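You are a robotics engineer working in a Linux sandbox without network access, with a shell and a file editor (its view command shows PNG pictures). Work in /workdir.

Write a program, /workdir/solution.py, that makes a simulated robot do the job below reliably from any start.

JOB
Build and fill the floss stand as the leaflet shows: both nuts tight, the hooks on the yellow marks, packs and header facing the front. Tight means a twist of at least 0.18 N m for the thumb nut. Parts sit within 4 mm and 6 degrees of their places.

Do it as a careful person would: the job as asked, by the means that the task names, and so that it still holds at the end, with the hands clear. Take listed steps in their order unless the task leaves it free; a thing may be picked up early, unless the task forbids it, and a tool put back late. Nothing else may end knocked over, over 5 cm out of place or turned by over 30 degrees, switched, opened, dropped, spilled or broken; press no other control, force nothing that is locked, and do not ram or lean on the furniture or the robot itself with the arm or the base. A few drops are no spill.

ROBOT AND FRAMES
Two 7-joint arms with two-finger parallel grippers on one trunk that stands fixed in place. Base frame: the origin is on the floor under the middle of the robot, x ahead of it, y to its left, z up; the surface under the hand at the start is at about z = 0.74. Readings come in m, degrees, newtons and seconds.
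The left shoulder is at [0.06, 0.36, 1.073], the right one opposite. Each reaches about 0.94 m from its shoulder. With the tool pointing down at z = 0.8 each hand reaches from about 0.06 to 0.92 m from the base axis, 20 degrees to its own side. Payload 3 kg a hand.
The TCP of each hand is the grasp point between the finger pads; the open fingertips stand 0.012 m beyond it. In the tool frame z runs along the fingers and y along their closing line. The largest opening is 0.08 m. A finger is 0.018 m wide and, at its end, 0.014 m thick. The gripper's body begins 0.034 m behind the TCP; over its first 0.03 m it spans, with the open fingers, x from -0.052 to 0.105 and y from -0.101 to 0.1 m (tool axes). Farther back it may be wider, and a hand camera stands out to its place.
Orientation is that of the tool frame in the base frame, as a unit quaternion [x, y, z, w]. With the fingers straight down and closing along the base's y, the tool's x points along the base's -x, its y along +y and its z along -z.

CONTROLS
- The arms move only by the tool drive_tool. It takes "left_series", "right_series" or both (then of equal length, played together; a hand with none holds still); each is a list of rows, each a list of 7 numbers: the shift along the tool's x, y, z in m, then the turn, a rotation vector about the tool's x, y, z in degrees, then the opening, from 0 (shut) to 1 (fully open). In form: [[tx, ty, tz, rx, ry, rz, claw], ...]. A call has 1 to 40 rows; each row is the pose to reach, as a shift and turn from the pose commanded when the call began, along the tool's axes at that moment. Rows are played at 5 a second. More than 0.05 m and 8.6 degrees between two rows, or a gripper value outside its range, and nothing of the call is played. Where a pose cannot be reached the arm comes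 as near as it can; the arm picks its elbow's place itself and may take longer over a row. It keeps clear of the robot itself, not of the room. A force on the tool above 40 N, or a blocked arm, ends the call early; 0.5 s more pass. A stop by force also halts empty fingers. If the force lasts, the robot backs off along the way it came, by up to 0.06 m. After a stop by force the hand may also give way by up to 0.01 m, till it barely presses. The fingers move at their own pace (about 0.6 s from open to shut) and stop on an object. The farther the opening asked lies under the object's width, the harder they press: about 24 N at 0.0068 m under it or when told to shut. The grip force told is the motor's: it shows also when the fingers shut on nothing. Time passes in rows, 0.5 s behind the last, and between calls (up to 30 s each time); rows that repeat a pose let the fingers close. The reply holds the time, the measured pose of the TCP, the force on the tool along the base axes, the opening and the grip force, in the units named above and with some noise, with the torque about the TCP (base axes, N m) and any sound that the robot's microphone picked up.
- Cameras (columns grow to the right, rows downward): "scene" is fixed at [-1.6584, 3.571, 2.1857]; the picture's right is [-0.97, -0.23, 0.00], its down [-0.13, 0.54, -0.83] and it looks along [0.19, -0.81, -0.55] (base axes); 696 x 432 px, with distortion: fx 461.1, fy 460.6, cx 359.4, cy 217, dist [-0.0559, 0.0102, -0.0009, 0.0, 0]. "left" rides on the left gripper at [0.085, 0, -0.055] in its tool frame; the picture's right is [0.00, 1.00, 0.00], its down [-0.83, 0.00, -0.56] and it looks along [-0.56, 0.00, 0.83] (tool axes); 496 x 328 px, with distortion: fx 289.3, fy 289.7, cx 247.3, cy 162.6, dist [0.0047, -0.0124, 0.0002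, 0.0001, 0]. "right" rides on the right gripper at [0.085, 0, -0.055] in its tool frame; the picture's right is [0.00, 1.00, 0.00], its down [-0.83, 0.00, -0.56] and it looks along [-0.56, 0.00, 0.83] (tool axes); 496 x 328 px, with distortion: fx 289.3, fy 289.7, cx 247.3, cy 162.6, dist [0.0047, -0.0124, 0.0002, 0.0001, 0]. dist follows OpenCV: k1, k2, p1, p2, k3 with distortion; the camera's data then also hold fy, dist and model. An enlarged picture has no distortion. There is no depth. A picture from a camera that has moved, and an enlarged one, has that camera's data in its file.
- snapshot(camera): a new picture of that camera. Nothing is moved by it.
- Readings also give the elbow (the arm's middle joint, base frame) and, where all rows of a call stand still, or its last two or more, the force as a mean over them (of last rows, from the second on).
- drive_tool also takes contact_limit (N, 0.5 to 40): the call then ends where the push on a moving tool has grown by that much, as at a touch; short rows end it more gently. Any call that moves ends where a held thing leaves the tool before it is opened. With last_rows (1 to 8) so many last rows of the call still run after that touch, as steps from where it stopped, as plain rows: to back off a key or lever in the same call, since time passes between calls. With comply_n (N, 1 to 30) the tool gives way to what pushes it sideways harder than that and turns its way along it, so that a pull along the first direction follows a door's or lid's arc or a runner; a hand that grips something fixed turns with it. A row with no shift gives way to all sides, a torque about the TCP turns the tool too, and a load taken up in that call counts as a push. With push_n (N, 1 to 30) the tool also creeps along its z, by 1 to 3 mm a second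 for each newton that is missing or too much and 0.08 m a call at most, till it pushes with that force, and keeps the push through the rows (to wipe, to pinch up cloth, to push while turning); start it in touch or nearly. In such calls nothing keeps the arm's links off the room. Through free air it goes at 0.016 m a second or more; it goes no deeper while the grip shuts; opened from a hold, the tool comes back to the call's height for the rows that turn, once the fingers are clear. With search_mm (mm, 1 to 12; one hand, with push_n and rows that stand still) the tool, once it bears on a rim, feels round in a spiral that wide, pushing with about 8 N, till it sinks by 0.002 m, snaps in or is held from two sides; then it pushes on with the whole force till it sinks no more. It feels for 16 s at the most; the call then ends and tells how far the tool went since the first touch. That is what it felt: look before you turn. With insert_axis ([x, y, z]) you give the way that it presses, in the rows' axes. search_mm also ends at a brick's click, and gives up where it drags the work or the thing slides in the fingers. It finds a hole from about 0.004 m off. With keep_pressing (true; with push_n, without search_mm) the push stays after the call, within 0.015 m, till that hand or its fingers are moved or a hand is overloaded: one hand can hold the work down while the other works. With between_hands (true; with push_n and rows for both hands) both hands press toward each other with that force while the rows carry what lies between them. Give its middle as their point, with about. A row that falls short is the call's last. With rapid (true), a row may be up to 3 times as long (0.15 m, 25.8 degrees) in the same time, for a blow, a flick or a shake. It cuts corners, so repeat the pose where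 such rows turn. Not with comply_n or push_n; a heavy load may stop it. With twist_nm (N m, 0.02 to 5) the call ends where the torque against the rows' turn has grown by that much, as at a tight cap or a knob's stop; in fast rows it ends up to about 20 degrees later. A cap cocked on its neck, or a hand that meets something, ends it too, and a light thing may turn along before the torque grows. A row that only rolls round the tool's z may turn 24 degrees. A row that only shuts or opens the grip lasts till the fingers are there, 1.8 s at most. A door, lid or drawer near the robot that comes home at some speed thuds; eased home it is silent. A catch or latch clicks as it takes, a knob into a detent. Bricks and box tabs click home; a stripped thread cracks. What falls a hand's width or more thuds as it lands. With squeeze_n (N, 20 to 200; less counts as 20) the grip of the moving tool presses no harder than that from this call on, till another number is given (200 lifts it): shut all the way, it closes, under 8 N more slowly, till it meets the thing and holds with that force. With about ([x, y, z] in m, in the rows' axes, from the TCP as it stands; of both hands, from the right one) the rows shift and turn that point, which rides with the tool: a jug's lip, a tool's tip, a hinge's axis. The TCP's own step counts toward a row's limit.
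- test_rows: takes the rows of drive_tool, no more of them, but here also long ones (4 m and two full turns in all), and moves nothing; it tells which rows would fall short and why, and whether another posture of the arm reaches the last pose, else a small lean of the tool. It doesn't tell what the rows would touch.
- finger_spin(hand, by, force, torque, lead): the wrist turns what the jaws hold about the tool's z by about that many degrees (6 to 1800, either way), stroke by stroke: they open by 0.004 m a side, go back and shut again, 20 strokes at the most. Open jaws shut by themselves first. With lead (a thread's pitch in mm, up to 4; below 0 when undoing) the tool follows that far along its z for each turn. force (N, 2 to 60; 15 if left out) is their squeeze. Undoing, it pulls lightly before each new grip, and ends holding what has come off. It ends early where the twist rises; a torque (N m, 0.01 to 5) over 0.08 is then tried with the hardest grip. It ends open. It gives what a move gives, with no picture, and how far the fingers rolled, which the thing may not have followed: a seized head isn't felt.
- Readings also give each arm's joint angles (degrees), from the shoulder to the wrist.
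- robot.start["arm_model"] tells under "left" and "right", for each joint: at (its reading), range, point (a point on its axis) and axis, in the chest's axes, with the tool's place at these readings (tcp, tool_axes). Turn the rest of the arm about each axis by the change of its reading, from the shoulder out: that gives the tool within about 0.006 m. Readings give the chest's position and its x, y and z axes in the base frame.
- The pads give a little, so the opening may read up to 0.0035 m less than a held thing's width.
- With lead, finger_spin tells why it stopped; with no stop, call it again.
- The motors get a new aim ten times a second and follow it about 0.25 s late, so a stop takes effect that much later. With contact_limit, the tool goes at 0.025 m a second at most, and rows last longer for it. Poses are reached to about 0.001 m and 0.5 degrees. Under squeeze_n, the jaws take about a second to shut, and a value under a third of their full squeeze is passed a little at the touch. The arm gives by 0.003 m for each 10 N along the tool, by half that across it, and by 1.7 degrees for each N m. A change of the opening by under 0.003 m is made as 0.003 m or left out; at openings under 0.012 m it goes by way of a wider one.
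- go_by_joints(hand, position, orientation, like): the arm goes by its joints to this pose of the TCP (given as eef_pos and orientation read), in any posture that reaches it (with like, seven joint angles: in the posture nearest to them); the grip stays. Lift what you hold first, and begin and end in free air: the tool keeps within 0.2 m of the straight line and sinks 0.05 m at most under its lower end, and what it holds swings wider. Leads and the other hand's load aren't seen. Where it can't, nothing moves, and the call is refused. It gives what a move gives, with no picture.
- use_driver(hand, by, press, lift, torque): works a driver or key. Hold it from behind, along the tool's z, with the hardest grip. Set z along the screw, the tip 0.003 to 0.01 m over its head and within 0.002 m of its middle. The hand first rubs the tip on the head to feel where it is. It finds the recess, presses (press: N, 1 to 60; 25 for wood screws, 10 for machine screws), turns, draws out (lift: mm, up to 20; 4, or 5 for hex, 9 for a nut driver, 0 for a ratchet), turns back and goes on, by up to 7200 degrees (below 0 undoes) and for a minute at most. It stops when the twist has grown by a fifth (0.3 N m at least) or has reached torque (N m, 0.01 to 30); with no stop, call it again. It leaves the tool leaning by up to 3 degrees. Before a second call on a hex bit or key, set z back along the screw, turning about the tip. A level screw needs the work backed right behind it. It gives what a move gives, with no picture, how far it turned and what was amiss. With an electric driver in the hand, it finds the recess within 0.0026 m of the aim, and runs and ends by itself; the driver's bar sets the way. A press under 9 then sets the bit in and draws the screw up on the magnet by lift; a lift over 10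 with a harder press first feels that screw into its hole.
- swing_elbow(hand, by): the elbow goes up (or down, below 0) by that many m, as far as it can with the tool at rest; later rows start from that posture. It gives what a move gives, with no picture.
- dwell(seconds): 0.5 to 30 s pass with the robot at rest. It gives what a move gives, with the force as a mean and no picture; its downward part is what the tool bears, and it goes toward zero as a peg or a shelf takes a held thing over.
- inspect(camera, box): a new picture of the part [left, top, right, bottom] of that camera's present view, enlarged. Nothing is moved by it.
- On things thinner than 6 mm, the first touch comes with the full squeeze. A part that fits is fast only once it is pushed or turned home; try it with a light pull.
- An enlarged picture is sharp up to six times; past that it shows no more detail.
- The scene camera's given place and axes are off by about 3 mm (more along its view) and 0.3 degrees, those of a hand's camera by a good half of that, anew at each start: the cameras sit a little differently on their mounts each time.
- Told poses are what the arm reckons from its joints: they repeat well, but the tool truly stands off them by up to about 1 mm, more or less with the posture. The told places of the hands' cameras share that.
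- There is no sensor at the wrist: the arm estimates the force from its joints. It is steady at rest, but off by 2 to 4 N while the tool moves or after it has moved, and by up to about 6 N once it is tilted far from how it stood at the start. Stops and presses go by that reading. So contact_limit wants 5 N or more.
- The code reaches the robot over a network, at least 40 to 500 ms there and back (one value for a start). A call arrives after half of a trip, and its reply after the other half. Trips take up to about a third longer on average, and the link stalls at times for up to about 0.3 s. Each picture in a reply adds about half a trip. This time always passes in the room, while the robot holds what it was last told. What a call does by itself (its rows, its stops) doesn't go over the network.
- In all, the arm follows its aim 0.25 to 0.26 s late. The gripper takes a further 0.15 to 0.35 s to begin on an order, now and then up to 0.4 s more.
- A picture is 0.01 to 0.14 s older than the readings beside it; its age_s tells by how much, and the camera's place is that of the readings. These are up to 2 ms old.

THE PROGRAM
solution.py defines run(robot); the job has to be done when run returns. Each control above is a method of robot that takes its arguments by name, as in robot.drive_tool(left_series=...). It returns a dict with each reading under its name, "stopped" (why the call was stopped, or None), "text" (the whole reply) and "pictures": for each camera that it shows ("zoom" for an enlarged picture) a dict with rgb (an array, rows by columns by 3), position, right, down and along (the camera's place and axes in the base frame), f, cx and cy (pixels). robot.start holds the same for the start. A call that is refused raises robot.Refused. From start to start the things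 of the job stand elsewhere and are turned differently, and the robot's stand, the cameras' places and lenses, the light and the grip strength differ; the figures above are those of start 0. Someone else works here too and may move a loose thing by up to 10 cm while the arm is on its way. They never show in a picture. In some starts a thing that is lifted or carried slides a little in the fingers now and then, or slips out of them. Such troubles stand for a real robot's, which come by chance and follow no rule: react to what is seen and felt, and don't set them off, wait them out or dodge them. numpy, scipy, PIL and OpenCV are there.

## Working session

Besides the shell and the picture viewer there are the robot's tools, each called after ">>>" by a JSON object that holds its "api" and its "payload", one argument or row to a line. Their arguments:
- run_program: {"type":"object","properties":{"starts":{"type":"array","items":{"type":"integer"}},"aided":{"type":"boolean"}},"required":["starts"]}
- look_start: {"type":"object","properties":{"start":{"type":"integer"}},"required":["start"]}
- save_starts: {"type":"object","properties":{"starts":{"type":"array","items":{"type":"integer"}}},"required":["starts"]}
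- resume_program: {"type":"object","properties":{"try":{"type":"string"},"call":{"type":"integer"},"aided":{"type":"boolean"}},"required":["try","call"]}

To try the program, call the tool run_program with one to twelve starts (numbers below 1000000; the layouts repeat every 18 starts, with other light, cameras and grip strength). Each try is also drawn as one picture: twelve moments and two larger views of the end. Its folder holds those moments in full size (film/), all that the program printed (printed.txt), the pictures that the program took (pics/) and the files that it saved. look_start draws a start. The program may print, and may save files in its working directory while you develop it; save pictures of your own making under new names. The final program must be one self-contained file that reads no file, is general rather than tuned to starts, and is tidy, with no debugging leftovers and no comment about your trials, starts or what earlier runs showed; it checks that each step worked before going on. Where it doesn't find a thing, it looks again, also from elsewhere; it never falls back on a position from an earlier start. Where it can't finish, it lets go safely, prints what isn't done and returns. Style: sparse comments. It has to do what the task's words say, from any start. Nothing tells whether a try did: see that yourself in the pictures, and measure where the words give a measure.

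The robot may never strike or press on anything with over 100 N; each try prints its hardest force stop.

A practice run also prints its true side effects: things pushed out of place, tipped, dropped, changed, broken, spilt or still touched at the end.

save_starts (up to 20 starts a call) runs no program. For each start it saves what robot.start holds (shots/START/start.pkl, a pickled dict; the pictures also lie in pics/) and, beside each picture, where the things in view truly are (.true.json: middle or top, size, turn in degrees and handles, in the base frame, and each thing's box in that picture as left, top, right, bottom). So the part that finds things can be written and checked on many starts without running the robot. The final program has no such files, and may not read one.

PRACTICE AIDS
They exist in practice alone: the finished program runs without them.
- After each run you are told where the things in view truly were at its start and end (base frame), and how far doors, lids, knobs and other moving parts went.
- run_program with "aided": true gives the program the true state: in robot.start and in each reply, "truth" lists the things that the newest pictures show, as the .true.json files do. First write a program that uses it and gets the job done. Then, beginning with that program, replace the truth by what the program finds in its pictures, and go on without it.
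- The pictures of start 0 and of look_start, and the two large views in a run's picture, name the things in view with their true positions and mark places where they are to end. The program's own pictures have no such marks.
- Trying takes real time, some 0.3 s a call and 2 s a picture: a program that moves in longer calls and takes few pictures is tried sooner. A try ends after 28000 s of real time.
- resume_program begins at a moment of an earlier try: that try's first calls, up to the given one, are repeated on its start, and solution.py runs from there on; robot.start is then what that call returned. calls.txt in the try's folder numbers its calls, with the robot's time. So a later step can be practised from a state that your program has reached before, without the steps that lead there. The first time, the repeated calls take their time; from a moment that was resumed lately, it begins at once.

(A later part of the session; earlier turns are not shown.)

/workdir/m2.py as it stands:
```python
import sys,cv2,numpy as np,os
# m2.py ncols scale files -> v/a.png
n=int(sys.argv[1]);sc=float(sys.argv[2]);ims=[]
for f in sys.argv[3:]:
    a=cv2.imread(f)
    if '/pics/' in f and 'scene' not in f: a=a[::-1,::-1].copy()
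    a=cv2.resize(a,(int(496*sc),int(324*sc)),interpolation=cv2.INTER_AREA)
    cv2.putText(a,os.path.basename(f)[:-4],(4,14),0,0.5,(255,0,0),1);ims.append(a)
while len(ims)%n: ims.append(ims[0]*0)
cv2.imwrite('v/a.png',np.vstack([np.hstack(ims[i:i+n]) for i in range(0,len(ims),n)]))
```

>>> {"api": "run_program", "payload": {
  "starts": [242,243,244,245,246,247,248,249,250,251,252,253]
}}

```text
start 242: the program ran to its end; ended at 1187 s after 435 calls; force stops 0; side effects: none; picture: runs/050_start242/film.png
truly, at the start (base frame, m): stand post middle [0.857, 0.237, 0.831], turned -70.0 degrees; stand post middle [0.88, 0.175, 0.831], turned -70.0 degrees; cross bar middle [0.592, -0.014, 0.759], turned -93.0 degrees; display hook middle [0.64, 0.332, 0.78], turned -93.0 degrees; display hook middle [0.636, 0.27, 0.78], turned -93.0 degrees; display hook middle [0.633, 0.208, 0.78], turned -93.0 degrees; mint floss pack middle [0.632, -0.305, 0.8], turned -112.0 degrees; waxed floss pack middle [0.603, -0.379, 0.8], turned -112.0 degrees; berry floss pack middle [0.662, -0.23, 0.8], turned -112.0 degrees; header card middle [0.83, -0.273, 0.784], turned -85.0 degrees; thumb nut middle [0.775, 0.423, 0.748], turned -75.0 degrees; thumb nut middle [0.88, 0.331, 0.748], turned -114.0 degrees; pack holder middle [0.64, -0.307, 0.75], turned -112.0 degrees; hook holder middle [0.663, 0.269, 0.76], turned -93.0 degrees; header holder middle [0.83, -0.273, 0.75], turned -85.0 degrees; post block middle [0.869, 0.206, 0.758], turned -70.0 degrees
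truly, at the end (base frame, m): stand post middle [0.765, 0.125, 0.833], turned -91.0 degrees; stand post middle [0.765, -0.125, 0.833], turned -91.0 degrees; cross bar middle [0.765, 0.0, 0.907], turned -90.0 degrees; display hook middle [0.726, 0.074, 0.909], turned -90.0 degrees; display hook middle [0.726, 0.0, 0.909], turned -90.0 degrees; display hook middle [0.726, -0.074, 0.909], turned -90.0 degrees; mint floss pack middle [0.719, 0.074, 0.848], turned -89.0 degrees; waxed floss pack middle [0.72, 0.0, 0.848], turned -90.0 degrees; berry floss pack middle [0.719, -0.074, 0.848], turned -90.0 degrees; header card middle [0.763, -0.001, 0.952], turned -90.0 degrees; thumb nut middle [0.765, 0.125, 0.916], turned -109.0 degrees; thumb nut middle [0.765, -0.125, 0.916], turned 141.0 degrees; pack holder middle [0.638, -0.307, 0.75], turned -110.0 degrees; hook holder middle [0.662, 0.269, 0.76], turned -93.0 degrees; header holder middle [0.83, -0.273, 0.75], turned -85.0 degrees
The stand is built and filled.

start 243: the program ran to its end; ended at 1209 s after 440 calls; force stops 0; side effects: none; picture: runs/050_start243/film.png
truly, at the start (base frame, m): stand post middle [0.833, 0.264, 0.831], turned -89.0 degrees; stand post middle [0.835, 0.198, 0.831], turned -89.0 degrees; cross bar middle [0.583, -0.07, 0.759], turned -90.0 degrees; display hook middle [0.638, 0.378, 0.78], turned -104.0 degrees; display hook middle [0.622, 0.318, 0.78], turned -104.0 degrees; display hook middle [0.607, 0.258, 0.78], turned -104.0 degrees; mint floss pack middle [0.737, -0.343, 0.8], turned -87.0 degrees; waxed floss pack middle [0.74, -0.423, 0.8], turned -87.0 degrees; berry floss pack middle [0.733, -0.264, 0.8], turned -87.0 degrees; header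 card middle [0.869, -0.31, 0.784], turned -88.0 degrees; thumb nut middle [0.74, 0.421, 0.748], turned -126.0 degrees; hook holder middle [0.648, 0.311, 0.76], turned -104.0 degrees; stand base middle [0.725, 0.0, 0.764], turned -90.0 degrees; pack holder middle [0.745, -0.343, 0.75], turned -87.0 degrees; post block middle [0.834, 0.231, 0.758], turned -89.0 degrees; header holder middle [0.869, -0.31, 0.75], turned -88.0 degrees
truly, at the end (base frame, m): stand post middle [0.765, 0.125, 0.833], turned 179.0 degrees; stand post middle [0.765, -0.125, 0.833], turned -91.0 degrees; cross bar middle [0.765, 0.0, 0.907], turned -90.0 degrees; display hook middle [0.726, 0.075, 0.909], turned -90.0 degrees; display hook middle [0.726, 0.0, 0.909], turned -90.0 degrees; display hook middle [0.727, -0.075, 0.909], turned -90.0 degrees; mint floss pack middle [0.72, 0.075, 0.848], turned -90.0 degrees; waxed floss pack middle [0.719, 0.0, 0.848], turned -90.0 degrees; berry floss pack middle [0.72, -0.075, 0.848], turned -90.0 degrees; header card middle [0.763, 0.0, 0.952], turned -90.0 degrees; thumb nut middle [0.765, -0.125, 0.916], turned 55.0 degrees; thumb nut middle [0.765, 0.125, 0.916], turned 145.0 degrees; pack holder middle [0.745, -0.343, 0.75], turned -87.0 degrees; hook holder middle [0.649, 0.311, 0.76], turned -104.0 degrees; header holder middle [0.867, -0.307, 0.75], turned -88.0 degrees; post block middle [0.834, 0.231, 0.758], turned -89.0 degrees
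Trying again: the nut is not where it was
The stand is built and filled.

start 244: the program ran to its end; ended at 1486 s after 522 calls; force stops 0; side effects: none; picture: runs/050_start244/film.png
truly, at the start (base frame, m): stand post middle [0.843, 0.209, 0.831], turned -91.0 degrees; stand post middle [0.842, 0.143, 0.831], turned -91.0 degrees; cross bar middle [0.592, -0.016, 0.759], turned -98.0 degrees; display hook middle [0.644, 0.326, 0.78], turned -79.0 degrees; display hook middle [0.656, 0.265, 0.78], turned -79.0 degrees; display hook middle [0.667, 0.204, 0.78], turned -79.0 degrees; mint floss pack middle [0.716, -0.293, 0.8], turned -67.0 degrees; waxed floss pack middle [0.747, -0.367, 0.8], turned -67.0 degrees; berry floss pack middle [0.685, -0.22, 0.8], turned -67.0 degrees; header card middle [0.889, -0.241, 0.784], turned -64.0 degrees; thumb nut middle [0.78, 0.286, 0.748], turned -111.0 degrees; thumb nut middle [0.859, 0.304, 0.748], turned -73.0 degrees; hook holder middle [0.682, 0.27, 0.76], turned -79.0 degrees; post block middle [0.843, 0.176, 0.758], turned -91.0 degrees; stand base middle [0.725, 0.0, 0.764], turned -90.0 degrees; pack holder middle [0.724, -0.29, 0.75], turned -67.0 degrees
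truly, at the end (base frame, m): stand post middle [0.765, 0.125, 0.833], turned 179.0 degrees; stand post middle [0.765, -0.126, 0.833], turned -91.0 degrees; cross bar middle [0.764, 0.0, 0.907], turned -90.0 degrees; display hook middle [0.726, 0.075, 0.909], turned -90.0 degrees; display hook middle [0.726, 0.0, 0.909], turned -90.0 degrees; display hook middle [0.726, -0.076, 0.909], turned -90.0 degrees; mint floss pack middle [0.719, 0.075, 0.848], turned -90.0 degrees; waxed floss pack middle [0.719, 0.0, 0.848], turned -90.0 degrees; berry floss pack middle [0.72, -0.076, 0.848], turned -90.0 degrees; header card middle [0.764, -0.001, 0.952], turned -90.0 degrees; thumb nut middle [0.765, 0.125, 0.916], turned -48.0 degrees; thumb nut middle [0.765, -0.126, 0.916], turned 135.0 degrees; pack holder middle [0.719, -0.289, 0.75], turned -65.0 degrees; hook holder middle [0.682, 0.27, 0.76], turned -79.0 degrees
Trying again: the header slipped out of the fingers
Trying again: the pack holder slipped out of the fingers
Trying again: the pack holder slipped out of the fingers
The stand is built and filled.

start 245: the program ran to its end; ended at 1891 s after 649 calls; force stops 1, the hardest at 40 N; side effects: none; picture: runs/050_start245/film.png
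truly, at the start (base frame, m): stand post middle [0.846, 0.23, 0.831], turned -84.0 degrees; stand post middle [0.852, 0.164, 0.831], turned -84.0 degrees; cross bar middle [0.618, 0.044, 0.759], turned -85.0 degrees; display hook middle [0.626, 0.359, 0.78], turned -59.0 degrees; display hook middle [0.658, 0.306, 0.78], turned -59.0 degrees; display hook middle [0.69, 0.252, 0.78], turned -59.0 degrees; mint floss pack middle [0.606, -0.305, 0.8], turned -82.0 degrees; waxed floss pack middle [0.616, -0.384, 0.8], turned -82.0 degrees; berry floss pack middle [0.595, -0.225, 0.8], turned -82.0 degrees; header card middle [0.857, -0.34, 0.784], turned -123.0 degrees; thumb nut middle [0.872, 0.407, 0.748], turned -114.0 degrees; thumb nut middle [0.915, 0.358, 0.748], turned -86.0 degrees; pack holder middle [0.613, -0.304, 0.75], turned -82.0 degrees; stand base middle [0.725, 0.0, 0.764], turned -90.0 degrees
truly, at the end (base frame, m): stand post middle [0.765, 0.125, 0.833], turned 179.0 degrees; stand post middle [0.765, -0.126, 0.833], turned -90.0 degrees; cross bar middle [0.765, 0.0, 0.907], turned -90.0 degrees; display hook middle [0.726, 0.074, 0.909], turned -90.0 degrees; display hook middle [0.727, -0.001, 0.909], turned -90.0 degrees; display hook middle [0.727, -0.075, 0.909], turned -90.0 degrees; mint floss pack middle [0.719, 0.074, 0.848], turned -90.0 degrees; waxed floss pack middle [0.72, -0.001, 0.848], turned -90.0 degrees; berry floss pack middle [0.72, -0.075, 0.848], turned -92.0 degrees; header card middle [0.764, -0.002, 0.952], turned -90.0 degrees; thumb nut middle [0.765, 0.125, 0.916], turned 115.0 degrees; thumb nut middle [0.765, -0.126, 0.916], turned 143.0 degrees; hook holder middle [0.681, 0.319, 0.76], turned -59.0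 degrees; pack holder middle [0.611, -0.304, 0.75], turned -82.0 degrees; header holder middle [0.857, -0.34, 0.75], turned -123.0 degrees
Trying again: the hook slipped out of the fingers
Trying again: the blue pack slipped out of the fingers
Trying again: the left hand was held up (stopped in row 5 (left hand): the force on the tool passed its limit at 40 N (the readings are from after the stop); the commanded pose is now the measured one)
The stand is built and filled.

start 246: the program ran to its end; ended at 1159 s after 463 calls; force stops 0; side effects: none; picture: runs/050_start246/film.png
truly, at the start (base frame, m): stand post middle [0.859, 0.259, 0.831], turned -84.0 degrees; stand post middle [0.866, 0.193, 0.831], turned -84.0 degrees; cross bar middle [0.573, -0.024, 0.759], turned -90.0 degrees; display hook middle [0.608, 0.312, 0.78], turned -60.0 degrees; display hook middle [0.639, 0.259, 0.78], turned -60.0 degrees; display hook middle [0.67, 0.205, 0.78], turned -60.0 degrees; mint floss pack middle [0.656, -0.331, 0.8], turned -110.0 degrees; waxed floss pack middle [0.63, -0.406, 0.8], turned -110.0 degrees; berry floss pack middle [0.683, -0.255, 0.8], turned -110.0 degrees; header card middle [0.786, -0.287, 0.784], turned -87.0 degrees; thumb nut middle [0.857, 0.422, 0.748], turned -108.0 degrees; thumb nut middle [0.775, 0.282, 0.748], turned -56.0 degrees; pack holder middle [0.664, -0.333, 0.75], turned -110.0 degrees; hook holder middle [0.662, 0.272, 0.76], turned -60.0 degrees; header holder middle [0.786, -0.287, 0.75], turned -87.0 degrees; stand base middle [0.725, 0.0, 0.764], turned -90.0 degrees
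truly, at the end (base frame, m): stand post middle [0.765, 0.125, 0.833], turned 179.0 degrees; stand post middle [0.765, -0.125, 0.833], turned -91.0 degrees; cross bar middle [0.764, 0.0, 0.907], turned -90.0 degrees; display hook middle [0.726, 0.076, 0.909], turned -90.0 degrees; display hook middle [0.726, 0.0, 0.909], turned -90.0 degrees; display hook middle [0.726, -0.075, 0.909], turned -90.0 degrees; mint floss pack middle [0.719, 0.075, 0.848], turned -90.0 degrees; waxed floss pack middle [0.718, 0.0, 0.848], turned -90.0 degrees; berry floss pack middle [0.719, -0.076, 0.848], turned -90.0 degrees; header card middle [0.765, 0.0, 0.952], turned -90.0 degrees; thumb nut middle [0.765, -0.125, 0.916], turned 139.0 degrees; thumb nut middle [0.765, 0.125, 0.916], turned 17.0 degrees; pack holder middle [0.662, -0.333, 0.75], turned -109.0 degrees; hook holder middle [0.661, 0.271, 0.76], turned -60.0 degrees; header holder middle [0.785, -0.287, 0.75], turned -87.0 degrees
Trying again: the nut was not gripped
The stand is built and filled.

start 247: the program ran to its end; ended at 1430 s after 518 calls; force stops 0; side effects: none; picture: runs/050_start247/film.png
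truly, at the start (base frame, m): stand post middle [0.91, 0.219, 0.831], turned -113.0 degrees; stand post middle [0.884, 0.158, 0.831], turned -113.0 degrees; cross bar middle [0.571, -0.031, 0.759], turned -93.0 degrees; display hook middle [0.627, 0.369, 0.78], turned -80.0 degrees; display hook middle [0.637, 0.308, 0.78], turned -80.0 degrees; display hook middle [0.648, 0.247, 0.78], turned -80.0 degrees; mint floss pack middle [0.65, -0.291, 0.8], turned -80.0 degrees; waxed floss pack middle [0.665, -0.37, 0.8], turned -80.0 degrees; berry floss pack middle [0.636, -0.213, 0.8], turned -80.0 degrees; header card middle [0.786, -0.289, 0.784], turned -107.0 degrees; thumb nut middle [0.857, 0.305, 0.748], turned -81.0 degrees; thumb nut middle [0.748, 0.275, 0.748], turned -110.0 degrees; pack holder middle [0.658, -0.29, 0.75], turned -80.0 degrees; hook holder middle [0.664, 0.313, 0.76], turned -80.0 degrees; header holder middle [0.786, -0.289, 0.75], turned -107.0 degrees; stand base middle [0.725, 0.0, 0.764], turned -90.0 degrees
truly, at the end (base frame, m): stand post middle [0.765, 0.125, 0.833], turned 179.0 degrees; stand post middle [0.765, -0.125, 0.833], turned -92.0 degrees; cross bar middle [0.764, 0.0, 0.907], turned -90.0 degrees; display hook middle [0.726, 0.074, 0.909], turned -90.0 degrees; display hook middle [0.726, -0.001, 0.909], turned -90.0 degrees; display hook middle [0.726, -0.075, 0.909], turned -90.0 degrees; mint floss pack middle [0.719, 0.074, 0.848], turned -90.0 degrees; waxed floss pack middle [0.718, -0.001, 0.848], turned -91.0 degrees; berry floss pack middle [0.719, -0.075, 0.848], turned -90.0 degrees; header card middle [0.764, -0.001, 0.952], turned -90.0 degrees; thumb nut middle [0.765, -0.125, 0.916], turned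 90.0 degrees; thumb nut middle [0.765, 0.125, 0.916], turned -180.0 degrees; hook holder middle [0.663, 0.313, 0.76], turned -80.0 degrees; pack holder middle [0.657, -0.29, 0.75], turned -80.0 degrees; header holder middle [0.786, -0.289, 0.75], turned -106.0 degrees
Trying again: the nut slipped out of the fingers
Trying again: the hook slipped out of the fingers
Trying again: the hook slipped out of the fingers
The stand is built and filled.

start 248: the program ran to its end; ended at 1189 s after 422 calls; force stops 0; side effects: none; picture: runs/050_start248/film.png
truly, at the start (base frame, m): stand post middle [0.865, 0.169, 0.831], turned -87.0 degrees; stand post middle [0.869, 0.103, 0.831], turned -87.0 degrees; cross bar middle [0.575, 0.028, 0.759], turned -85.0 degrees; display hook middle [0.58, 0.348, 0.78], turned -75.0 degrees; display hook middle [0.596, 0.288, 0.78], turned -75.0 degrees; display hook middle [0.612, 0.228, 0.78], turned -75.0 degrees; mint floss pack middle [0.649, -0.35, 0.8], turned -115.0 degrees; waxed floss pack middle [0.615, -0.422, 0.8], turned -115.0 degrees; berry floss pack middle [0.684, -0.277, 0.8], turned -115.0 degrees; header card middle [0.848, -0.273, 0.784], turned -81.0 degrees; thumb nut middle [0.755, 0.359, 0.748], turned -118.0 degrees; thumb nut middle [0.838, 0.357, 0.748], turned -120.0 degrees; pack holder middle [0.657, -0.353, 0.75], turned -115.0 degrees; hook holder middle [0.622, 0.295, 0.76], turned -75.0 degrees; header holder middle [0.848, -0.273, 0.75], turned -81.0 degrees; stand base middle [0.725, 0.0, 0.764], turned -90.0 degrees
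truly, at the end (base frame, m): stand post middle [0.765, 0.125, 0.833], turned 179.0 degrees; stand post middle [0.765, -0.125, 0.833], turned -91.0 degrees; cross bar middle [0.765, 0.0, 0.907], turned -90.0 degrees; display hook middle [0.726, 0.075, 0.909], turned -90.0 degrees; display hook middle [0.726, -0.001, 0.909], turned -90.0 degrees; display hook middle [0.727, -0.075, 0.909], turned -90.0 degrees; mint floss pack middle [0.719, 0.075, 0.848], turned -90.0 degrees; waxed floss pack middle [0.72, -0.001, 0.848], turned -90.0 degrees; berry floss pack middle [0.72, -0.075, 0.848], turned -90.0 degrees; header card middle [0.764, -0.001, 0.952], turned -90.0 degrees; thumb nut middle [0.765, 0.125, 0.916], turned -154.0 degrees; thumb nut middle [0.765, -0.125, 0.916], turned 53.0 degrees; pack holder middle [0.656, -0.353, 0.75], turned -115.0 degrees; hook holder middle [0.623, 0.295, 0.76], turned -75.0 degrees; header holder middle [0.848, -0.273, 0.75], turned -81.0 degrees
The stand is built and filled.

start 249: the program ran to its end; ended at 1045 s after 416 calls; force stops 0; side effects: none; picture: runs/050_start249/film.png
truly, at the start (base frame, m): stand post middle [0.901, 0.199, 0.831], turned -103.0 degrees; stand post middle [0.886, 0.135, 0.831], turned -103.0 degrees; cross bar middle [0.604, -0.104, 0.759], turned -85.0 degrees; display hook middle [0.632, 0.381, 0.78], turned -64.0 degrees; display hook middle [0.659, 0.325, 0.78], turned -64.0 degrees; display hook middle [0.686, 0.269, 0.78], turned -64.0 degrees; mint floss pack middle [0.674, -0.304, 0.8], turned -85.0 degrees; waxed floss pack middle [0.682, -0.383, 0.8], turned -85.0 degrees; berry floss pack middle [0.667, -0.224, 0.8], turned -85.0 degrees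; header card middle [0.861, -0.297, 0.784], turned -111.0 degrees; thumb nut middle [0.819, 0.287, 0.748], turned -109.0 degrees; thumb nut middle [0.818, 0.381, 0.748], turned -119.0 degrees; pack holder middle [0.682, -0.303, 0.75], turned -85.0 degrees; hook holder middle [0.683, 0.336, 0.76], turned -64.0 degrees; header holder middle [0.861, -0.297, 0.75], turned -111.0 degrees; stand base middle [0.725, 0.0, 0.764], turned -90.0 degrees
truly, at the end (base frame, m): stand post middle [0.765, 0.125, 0.833], turned 179.0 degrees; stand post middle [0.765, -0.125, 0.833], turned -91.0 degrees; cross bar middle [0.765, 0.0, 0.907], turned -90.0 degrees; display hook middle [0.726, 0.075, 0.909], turned -90.0 degrees; display hook middle [0.726, 0.0, 0.909], turned -90.0 degrees; display hook middle [0.726, -0.075, 0.909], turned -90.0 degrees; mint floss pack middle [0.719, 0.075, 0.848], turned -90.0 degrees; waxed floss pack middle [0.72, 0.0, 0.848], turned -89.0 degrees; berry floss pack middle [0.72, -0.075, 0.848], turned -90.0 degrees; header card middle [0.763, 0.001, 0.952], turned -90.0 degrees; thumb nut middle [0.765, -0.125, 0.916], turned 140.0 degrees; thumb nut middle [0.765, 0.125, 0.916], turned -172.0 degrees; hook holder middle [0.684, 0.336, 0.76], turned -64.0 degrees; pack holder middle [0.679, -0.303, 0.75], turned -84.0 degrees; header holder middle [0.861, -0.297, 0.75], turned -111.0 degrees
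The stand is built and filled.

start 250: the program ran to its end; ended at 1088 s after 425 calls; force stops 0; side effects: none; picture: runs/050_start250/film.png
truly, at the start (base frame, m): stand post middle [0.85, 0.251, 0.831], turned -95.0 degrees; stand post middle [0.844, 0.185, 0.831], turned -95.0 degrees; cross bar middle [0.621, 0.008, 0.759], turned -94.0 degrees; display hook middle [0.692, 0.345, 0.78], turned -107.0 degrees; display hook middle [0.674, 0.286, 0.78], turned -107.0 degrees; display hook middle [0.656, 0.226, 0.78], turned -107.0 degrees; mint floss pack middle [0.648, -0.299, 0.8], turned -105.0 degrees; waxed floss pack middle [0.628, -0.376, 0.8], turned -105.0 degrees; berry floss pack middle [0.668, -0.221, 0.8], turned -105.0 degrees; header card middle [0.84, -0.185, 0.784], turned -87.0 degrees; thumb nut middle [0.855, 0.361, 0.748], turned -64.0 degrees; thumb nut middle [0.787, 0.405, 0.748], turned -92.0 degrees; hook holder middle [0.699, 0.278, 0.76], turned -107.0 degrees; post block middle [0.847, 0.218, 0.758], turned -95.0 degrees; pack holder middle [0.656, -0.301, 0.75], turned -105.0 degrees; stand base middle [0.725, 0.0, 0.764], turned -90.0 degrees
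truly, at the end (base frame, m): stand post middle [0.765, 0.124, 0.833], turned 179.0 degrees; stand post middle [0.765, -0.125, 0.833], turned -91.0 degrees; cross bar middle [0.765, 0.0, 0.907], turned -90.0 degrees; display hook middle [0.726, 0.074, 0.909], turned -90.0 degrees; display hook middle [0.726, 0.0, 0.909], turned -90.0 degrees; display hook middle [0.727, -0.076, 0.909], turned -90.0 degrees; mint floss pack middle [0.718, 0.074, 0.848], turned -90.0 degrees; waxed floss pack middle [0.719, -0.001, 0.848], turned -90.0 degrees; berry floss pack middle [0.72, -0.076, 0.848], turned -91.0 degrees; header card middle [0.763, 0.0, 0.952], turned -90.0 degrees; thumb nut middle [0.765, -0.125, 0.916], turned 115.0 degrees; thumb nut middle [0.765, 0.124, 0.916], turned -180.0 degrees; pack holder middle [0.653, -0.301, 0.75], turned -103.0 degrees; hook holder middle [0.699, 0.278, 0.76], turned -107.0 degrees; post block middle [0.847, 0.218, 0.758], turned -95.0 degrees
The stand is built and filled.

start 251: the program ran to its end; ended at 1374 s after 503 calls; force stops 0; side effects: none; picture: runs/050_start251/film.png
truly, at the start (base frame, m): stand post middle [0.845, 0.167, 0.831], turned -62.0 degrees; stand post middle [0.876, 0.108, 0.831], turned -62.0 degrees; cross bar middle [0.617, -0.03, 0.759], turned -94.0 degrees; display hook middle [0.619, 0.327, 0.78], turned -79.0 degrees; display hook middle [0.631, 0.266, 0.78], turned -79.0 degrees; display hook middle [0.643, 0.205, 0.78], turned -79.0 degrees; mint floss pack middle [0.631, -0.329, 0.8], turned -106.0 degrees; waxed floss pack middle [0.608, -0.406, 0.8], turned -106.0 degrees; berry floss pack middle [0.653, -0.252, 0.8], turned -106.0 degrees; header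 card middle [0.838, -0.348, 0.784], turned -108.0 degrees; thumb nut middle [0.803, 0.421, 0.748], turned -68.0 degrees; thumb nut middle [0.858, 0.35, 0.748], turned -104.0 degrees; pack holder middle [0.638, -0.331, 0.75], turned -106.0 degrees; hook holder middle [0.657, 0.271, 0.76], turned -79.0 degrees; stand base middle [0.725, 0.0, 0.764], turned -90.0 degrees; header holder middle [0.838, -0.348, 0.75], turned -108.0 degrees
truly, at the end (base frame, m): stand post middle [0.765, 0.125, 0.833], turned -91.0 degrees; stand post middle [0.765, -0.125, 0.833], turned -91.0 degrees; cross bar middle [0.765, 0.0, 0.907], turned -90.0 degrees; display hook middle [0.727, 0.074, 0.909], turned -90.0 degrees; display hook middle [0.727, 0.0, 0.909], turned -90.0 degrees; display hook middle [0.727, -0.075, 0.909], turned -90.0 degrees; mint floss pack middle [0.72, 0.074, 0.848], turned -90.0 degrees; waxed floss pack middle [0.72, 0.0, 0.848], turned -90.0 degrees; berry floss pack middle [0.719, -0.075, 0.848], turned -90.0 degrees; header card middle [0.766, 0.0, 0.952], turned -90.0 degrees; thumb nut middle [0.765, 0.125, 0.916], turned -125.0 degrees; thumb nut middle [0.765, -0.125, 0.916], turned 158.0 degrees; pack holder middle [0.637, -0.331, 0.75], turned -105.0 degrees; hook holder middle [0.657, 0.271, 0.76], turned -78.0 degrees; header holder middle [0.838, -0.348, 0.75], turned -108.0 degrees
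Trying again: the nut slipped out of the fingers
Trying again: the nut slipped out of the fingers
Trying again: the hook slipped out of the fingers
The stand is built and filled.

start 252: the program ran to its end; ended at 1020 s after 416 calls; force stops 0; side effects: none; picture: runs/050_start252/film.png
truly, at the start (base frame, m): stand post middle [0.855, 0.17, 0.831], turned -97.0 degrees; stand post middle [0.846, 0.105, 0.831], turned -97.0 degrees; cross bar middle [0.562, -0.005, 0.759], turned -89.0 degrees; display hook middle [0.642, 0.352, 0.78], turned -114.0 degrees; display hook middle [0.616, 0.296, 0.78], turned -114.0 degrees; display hook middle [0.59, 0.239, 0.78], turned -114.0 degrees; mint floss pack middle [0.65, -0.321, 0.8], turned -121.0 degrees; waxed floss pack middle [0.609, -0.39, 0.8], turned -121.0 degrees; berry floss pack middle [0.691, -0.252, 0.8], turned -121.0 degrees; header card middle [0.84, -0.264, 0.784], turned -90.0 degrees; thumb nut middle [0.752, 0.23, 0.748], turned -121.0 degrees; thumb nut middle [0.832, 0.354, 0.748], turned -110.0 degrees; pack holder middle [0.657, -0.325, 0.75], turned -121.0 degrees; hook holder middle [0.64, 0.285, 0.76], turned -114.0 degrees; header holder middle [0.84, -0.264, 0.75], turned -90.0 degrees; stand base middle [0.725, 0.0, 0.764], turned -90.0 degrees
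truly, at the end (base frame, m): stand post middle [0.765, 0.125, 0.833], turned 179.0 degrees; stand post middle [0.765, -0.125, 0.833], turned -91.0 degrees; cross bar middle [0.765, 0.0, 0.907], turned -90.0 degrees; display hook middle [0.727, 0.075, 0.909], turned -90.0 degrees; display hook middle [0.727, 0.0, 0.909], turned -90.0 degrees; display hook middle [0.727, -0.074, 0.909], turned -90.0 degrees; mint floss pack middle [0.72, 0.075, 0.848], turned -90.0 degrees; waxed floss pack middle [0.72, 0.0, 0.848], turned -90.0 degrees; berry floss pack middle [0.719, -0.074, 0.848], turned -90.0 degrees; header card middle [0.764, 0.001, 0.952], turned -90.0 degrees; thumb nut middle [0.765, 0.125, 0.916], turned -154.0 degrees; thumb nut middle [0.765, -0.125, 0.916], turned 70.0 degrees; pack holder middle [0.655, -0.324, 0.75], turned -120.0 degrees; hook holder middle [0.639, 0.285, 0.76], turned -114.0 degrees; header holder middle [0.84, -0.264, 0.75], turned -90.0 degrees
The stand is built and filled.

start 253: the program ran to its end; ended at 1033 s after 419 calls; force stops 0; side effects: none; picture: runs/050_start253/film.png
truly, at the start (base frame, m): stand post middle [0.833, 0.29, 0.831], turned -77.0 degrees; stand post middle [0.847, 0.226, 0.831], turned -77.0 degrees; cross bar middle [0.582, -0.051, 0.759], turned -88.0 degrees; display hook middle [0.648, 0.395, 0.78], turned -88.0 degrees; display hook middle [0.65, 0.333, 0.78], turned -88.0 degrees; display hook middle [0.653, 0.271, 0.78], turned -88.0 degrees; mint floss pack middle [0.724, -0.321, 0.8], turned -87.0 degrees; waxed floss pack middle [0.729, -0.401, 0.8], turned -87.0 degrees; berry floss pack middle [0.72, -0.241, 0.8], turned -87.0 degrees; header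 card middle [0.867, -0.191, 0.784], turned -83.0 degrees; thumb nut middle [0.938, 0.317, 0.748], turned -64.0 degrees; thumb nut middle [0.823, 0.41, 0.748], turned -91.0 degrees; hook holder middle [0.677, 0.334, 0.76], turned -88.0 degrees; post block middle [0.84, 0.258, 0.758], turned -77.0 degrees
truly, at the end (base frame, m): stand post middle [0.765, 0.125, 0.833], turned -91.0 degrees; stand post middle [0.765, -0.125, 0.833], turned -92.0 degrees; cross bar middle [0.765, 0.0, 0.907], turned -90.0 degrees; display hook middle [0.727, 0.075, 0.909], turned -90.0 degrees; display hook middle [0.727, 0.001, 0.909], turned -90.0 degrees; display hook middle [0.727, -0.074, 0.909], turned -90.0 degrees; mint floss pack middle [0.719, 0.075, 0.848], turned -90.0 degrees; waxed floss pack middle [0.72, 0.0, 0.848], turned -90.0 degrees; berry floss pack middle [0.72, -0.074, 0.848], turned -90.0 degrees; header card middle [0.763, 0.001, 0.952], turned -90.0 degrees; thumb nut middle [0.765, -0.125, 0.916], turned -37.0 degrees; thumb nut middle [0.765, 0.125, 0.916], turned -155.0 degrees; hook holder middle [0.676, 0.334, 0.76], turned -88.0 degrees; pack holder middle [0.731, -0.321, 0.75], turned -86.0 degrees; post block middle [0.84, 0.258, 0.758], turned -77.0 degrees
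The stand is built and filled.
```

```bash
cd /workdir && md5sum solution.py old/v7/solution.py; for s in $(seq 242 253); do cmp -s runs/050_start$s/solution.py solution.py || echo "$s DIFFERENT"; done; python3 m2.py 4 0.7 $(for s in $(seq 242 253); do d=runs/050_start$s/pics; echo $d/$(ls $d | grep png | tail -1); done); cp v/a.png v/ends.png; grep -n -i "stop\|force" runs/050_start245/calls.txt | head; ls runs/050_start245/film; ls runs/050_start245/pics | grep png | sed 's/_zoom.png//' | awk '$1+0>400' | tr '\n' ' '
```

```text
d1a6446af0a26730cd8cd99ef1567d41  solution.py
d1a6446af0a26730cd8cd99ef1567d41  old/v7/solution.py
00_0s.png
01_39s.png
02_86s.png
03_128s.png
04_187s.png
05_328s.png
06_660s.png
07_931s.png
08_1146s.png
09_1345s.png
10_1658s.png
11_1891s.png
403 413 418 423 435 437 445 449 453 456 466 468 478 481 485 494 496 498 500 512 514 516 518 529 531 533 535 545 548 551 553 563 566 570 572 587 590 594 596 610 612 614 616 628 643 645 648 650 660 666 671 680 683 692 696 701 705 707 
```

View /workdir/v/ends.png

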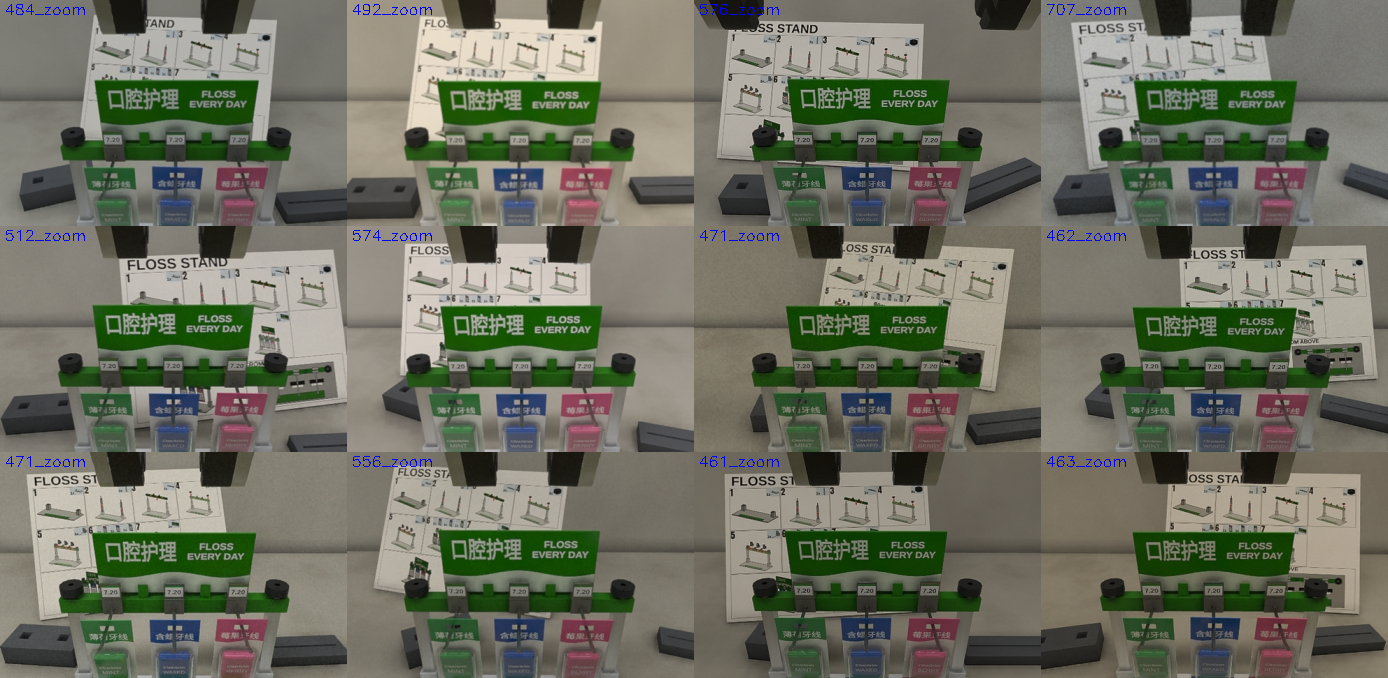

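```bash
cd /workdir && md5sum solution.py && wc -l solution.py && grep -nE "open\(|np\.load|pickle|imwrite|imread|truth" solution.py; echo ---; cat runs/050_start245/printed.txt; echo ---; ls runs/050_start245; echo; grep -niE "stop|force|block" runs/050_start245/calls.txt | head -20; echo ---; for d in runs/050_start*; do echo "== $d"; cat $d/printed.txt | head -20; done
```

```text
d1a6446af0a26730cd8cd99ef1567d41  solution.py
1762 solution.py
892:        self.open(DRAG_OPENING)
918:    def open(self, width):
928:        self.open(self.thickness + PLAY)
1000:            self.open(max(self.opening, self.thickness + PLAY))
1166:            hand.open(FULL_OPENING)
1458:        hand.open(grasp.thickness + PLAY + 2 * apart(grasp.lean @ grasp.T, grasp.T)[0])
1474:        hand.open(0)
---
Trying again: the hook slipped out of the fingers
Trying again: the blue pack slipped out of the fingers
Trying again: the left hand was held up (stopped in row 5 (left hand): the force on the tool passed its limit at 40 N (the readings are from after the stop); the commanded pose is now the measured one)
The stand is built and filled.
---
calls.txt
film
film.png
pics
printed.txt
solution.py

---
== runs/050_start242
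The stand is built and filled.
== runs/050_start243
Trying again: the nut is not where it was
The stand is built and filled.
== runs/050_start244
Trying again: the header slipped out of the fingers
Trying again: the pack holder slipped out of the fingers
Trying again: the pack holder slipped out of the fingers
The stand is built and filled.
== runs/050_start245
Trying again: the hook slipped out of the fingers
Trying again: the blue pack slipped out of the fingers
Trying again: the left hand was held up (stopped in row 5 (left hand): the force on the tool passed its limit at 40 N (the readings are from after the stop); the commanded pose is now the measured one)
The stand is built and filled.
== runs/050_start246
Trying again: the nut was not gripped
The stand is built and filled.
== runs/050_start247
Trying again: the nut slipped out of the fingers
Trying again: the hook slipped out of the fingers
Trying again: the hook slipped out of the fingers
The stand is built and filled.
== runs/050_start248
The stand is built and filled.
== runs/050_start249
The stand is built and filled.
== runs/050_start250
The stand is built and filled.
== runs/050_start251
Trying again: the nut slipped out of the fingers
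Trying again: the nut slipped out of the fingers
Trying again: the hook slipped out of the fingers
The stand is built and filled.
== runs/050_start252
The stand is built and filled.
== runs/050_start253
The stand is built and filled.
```

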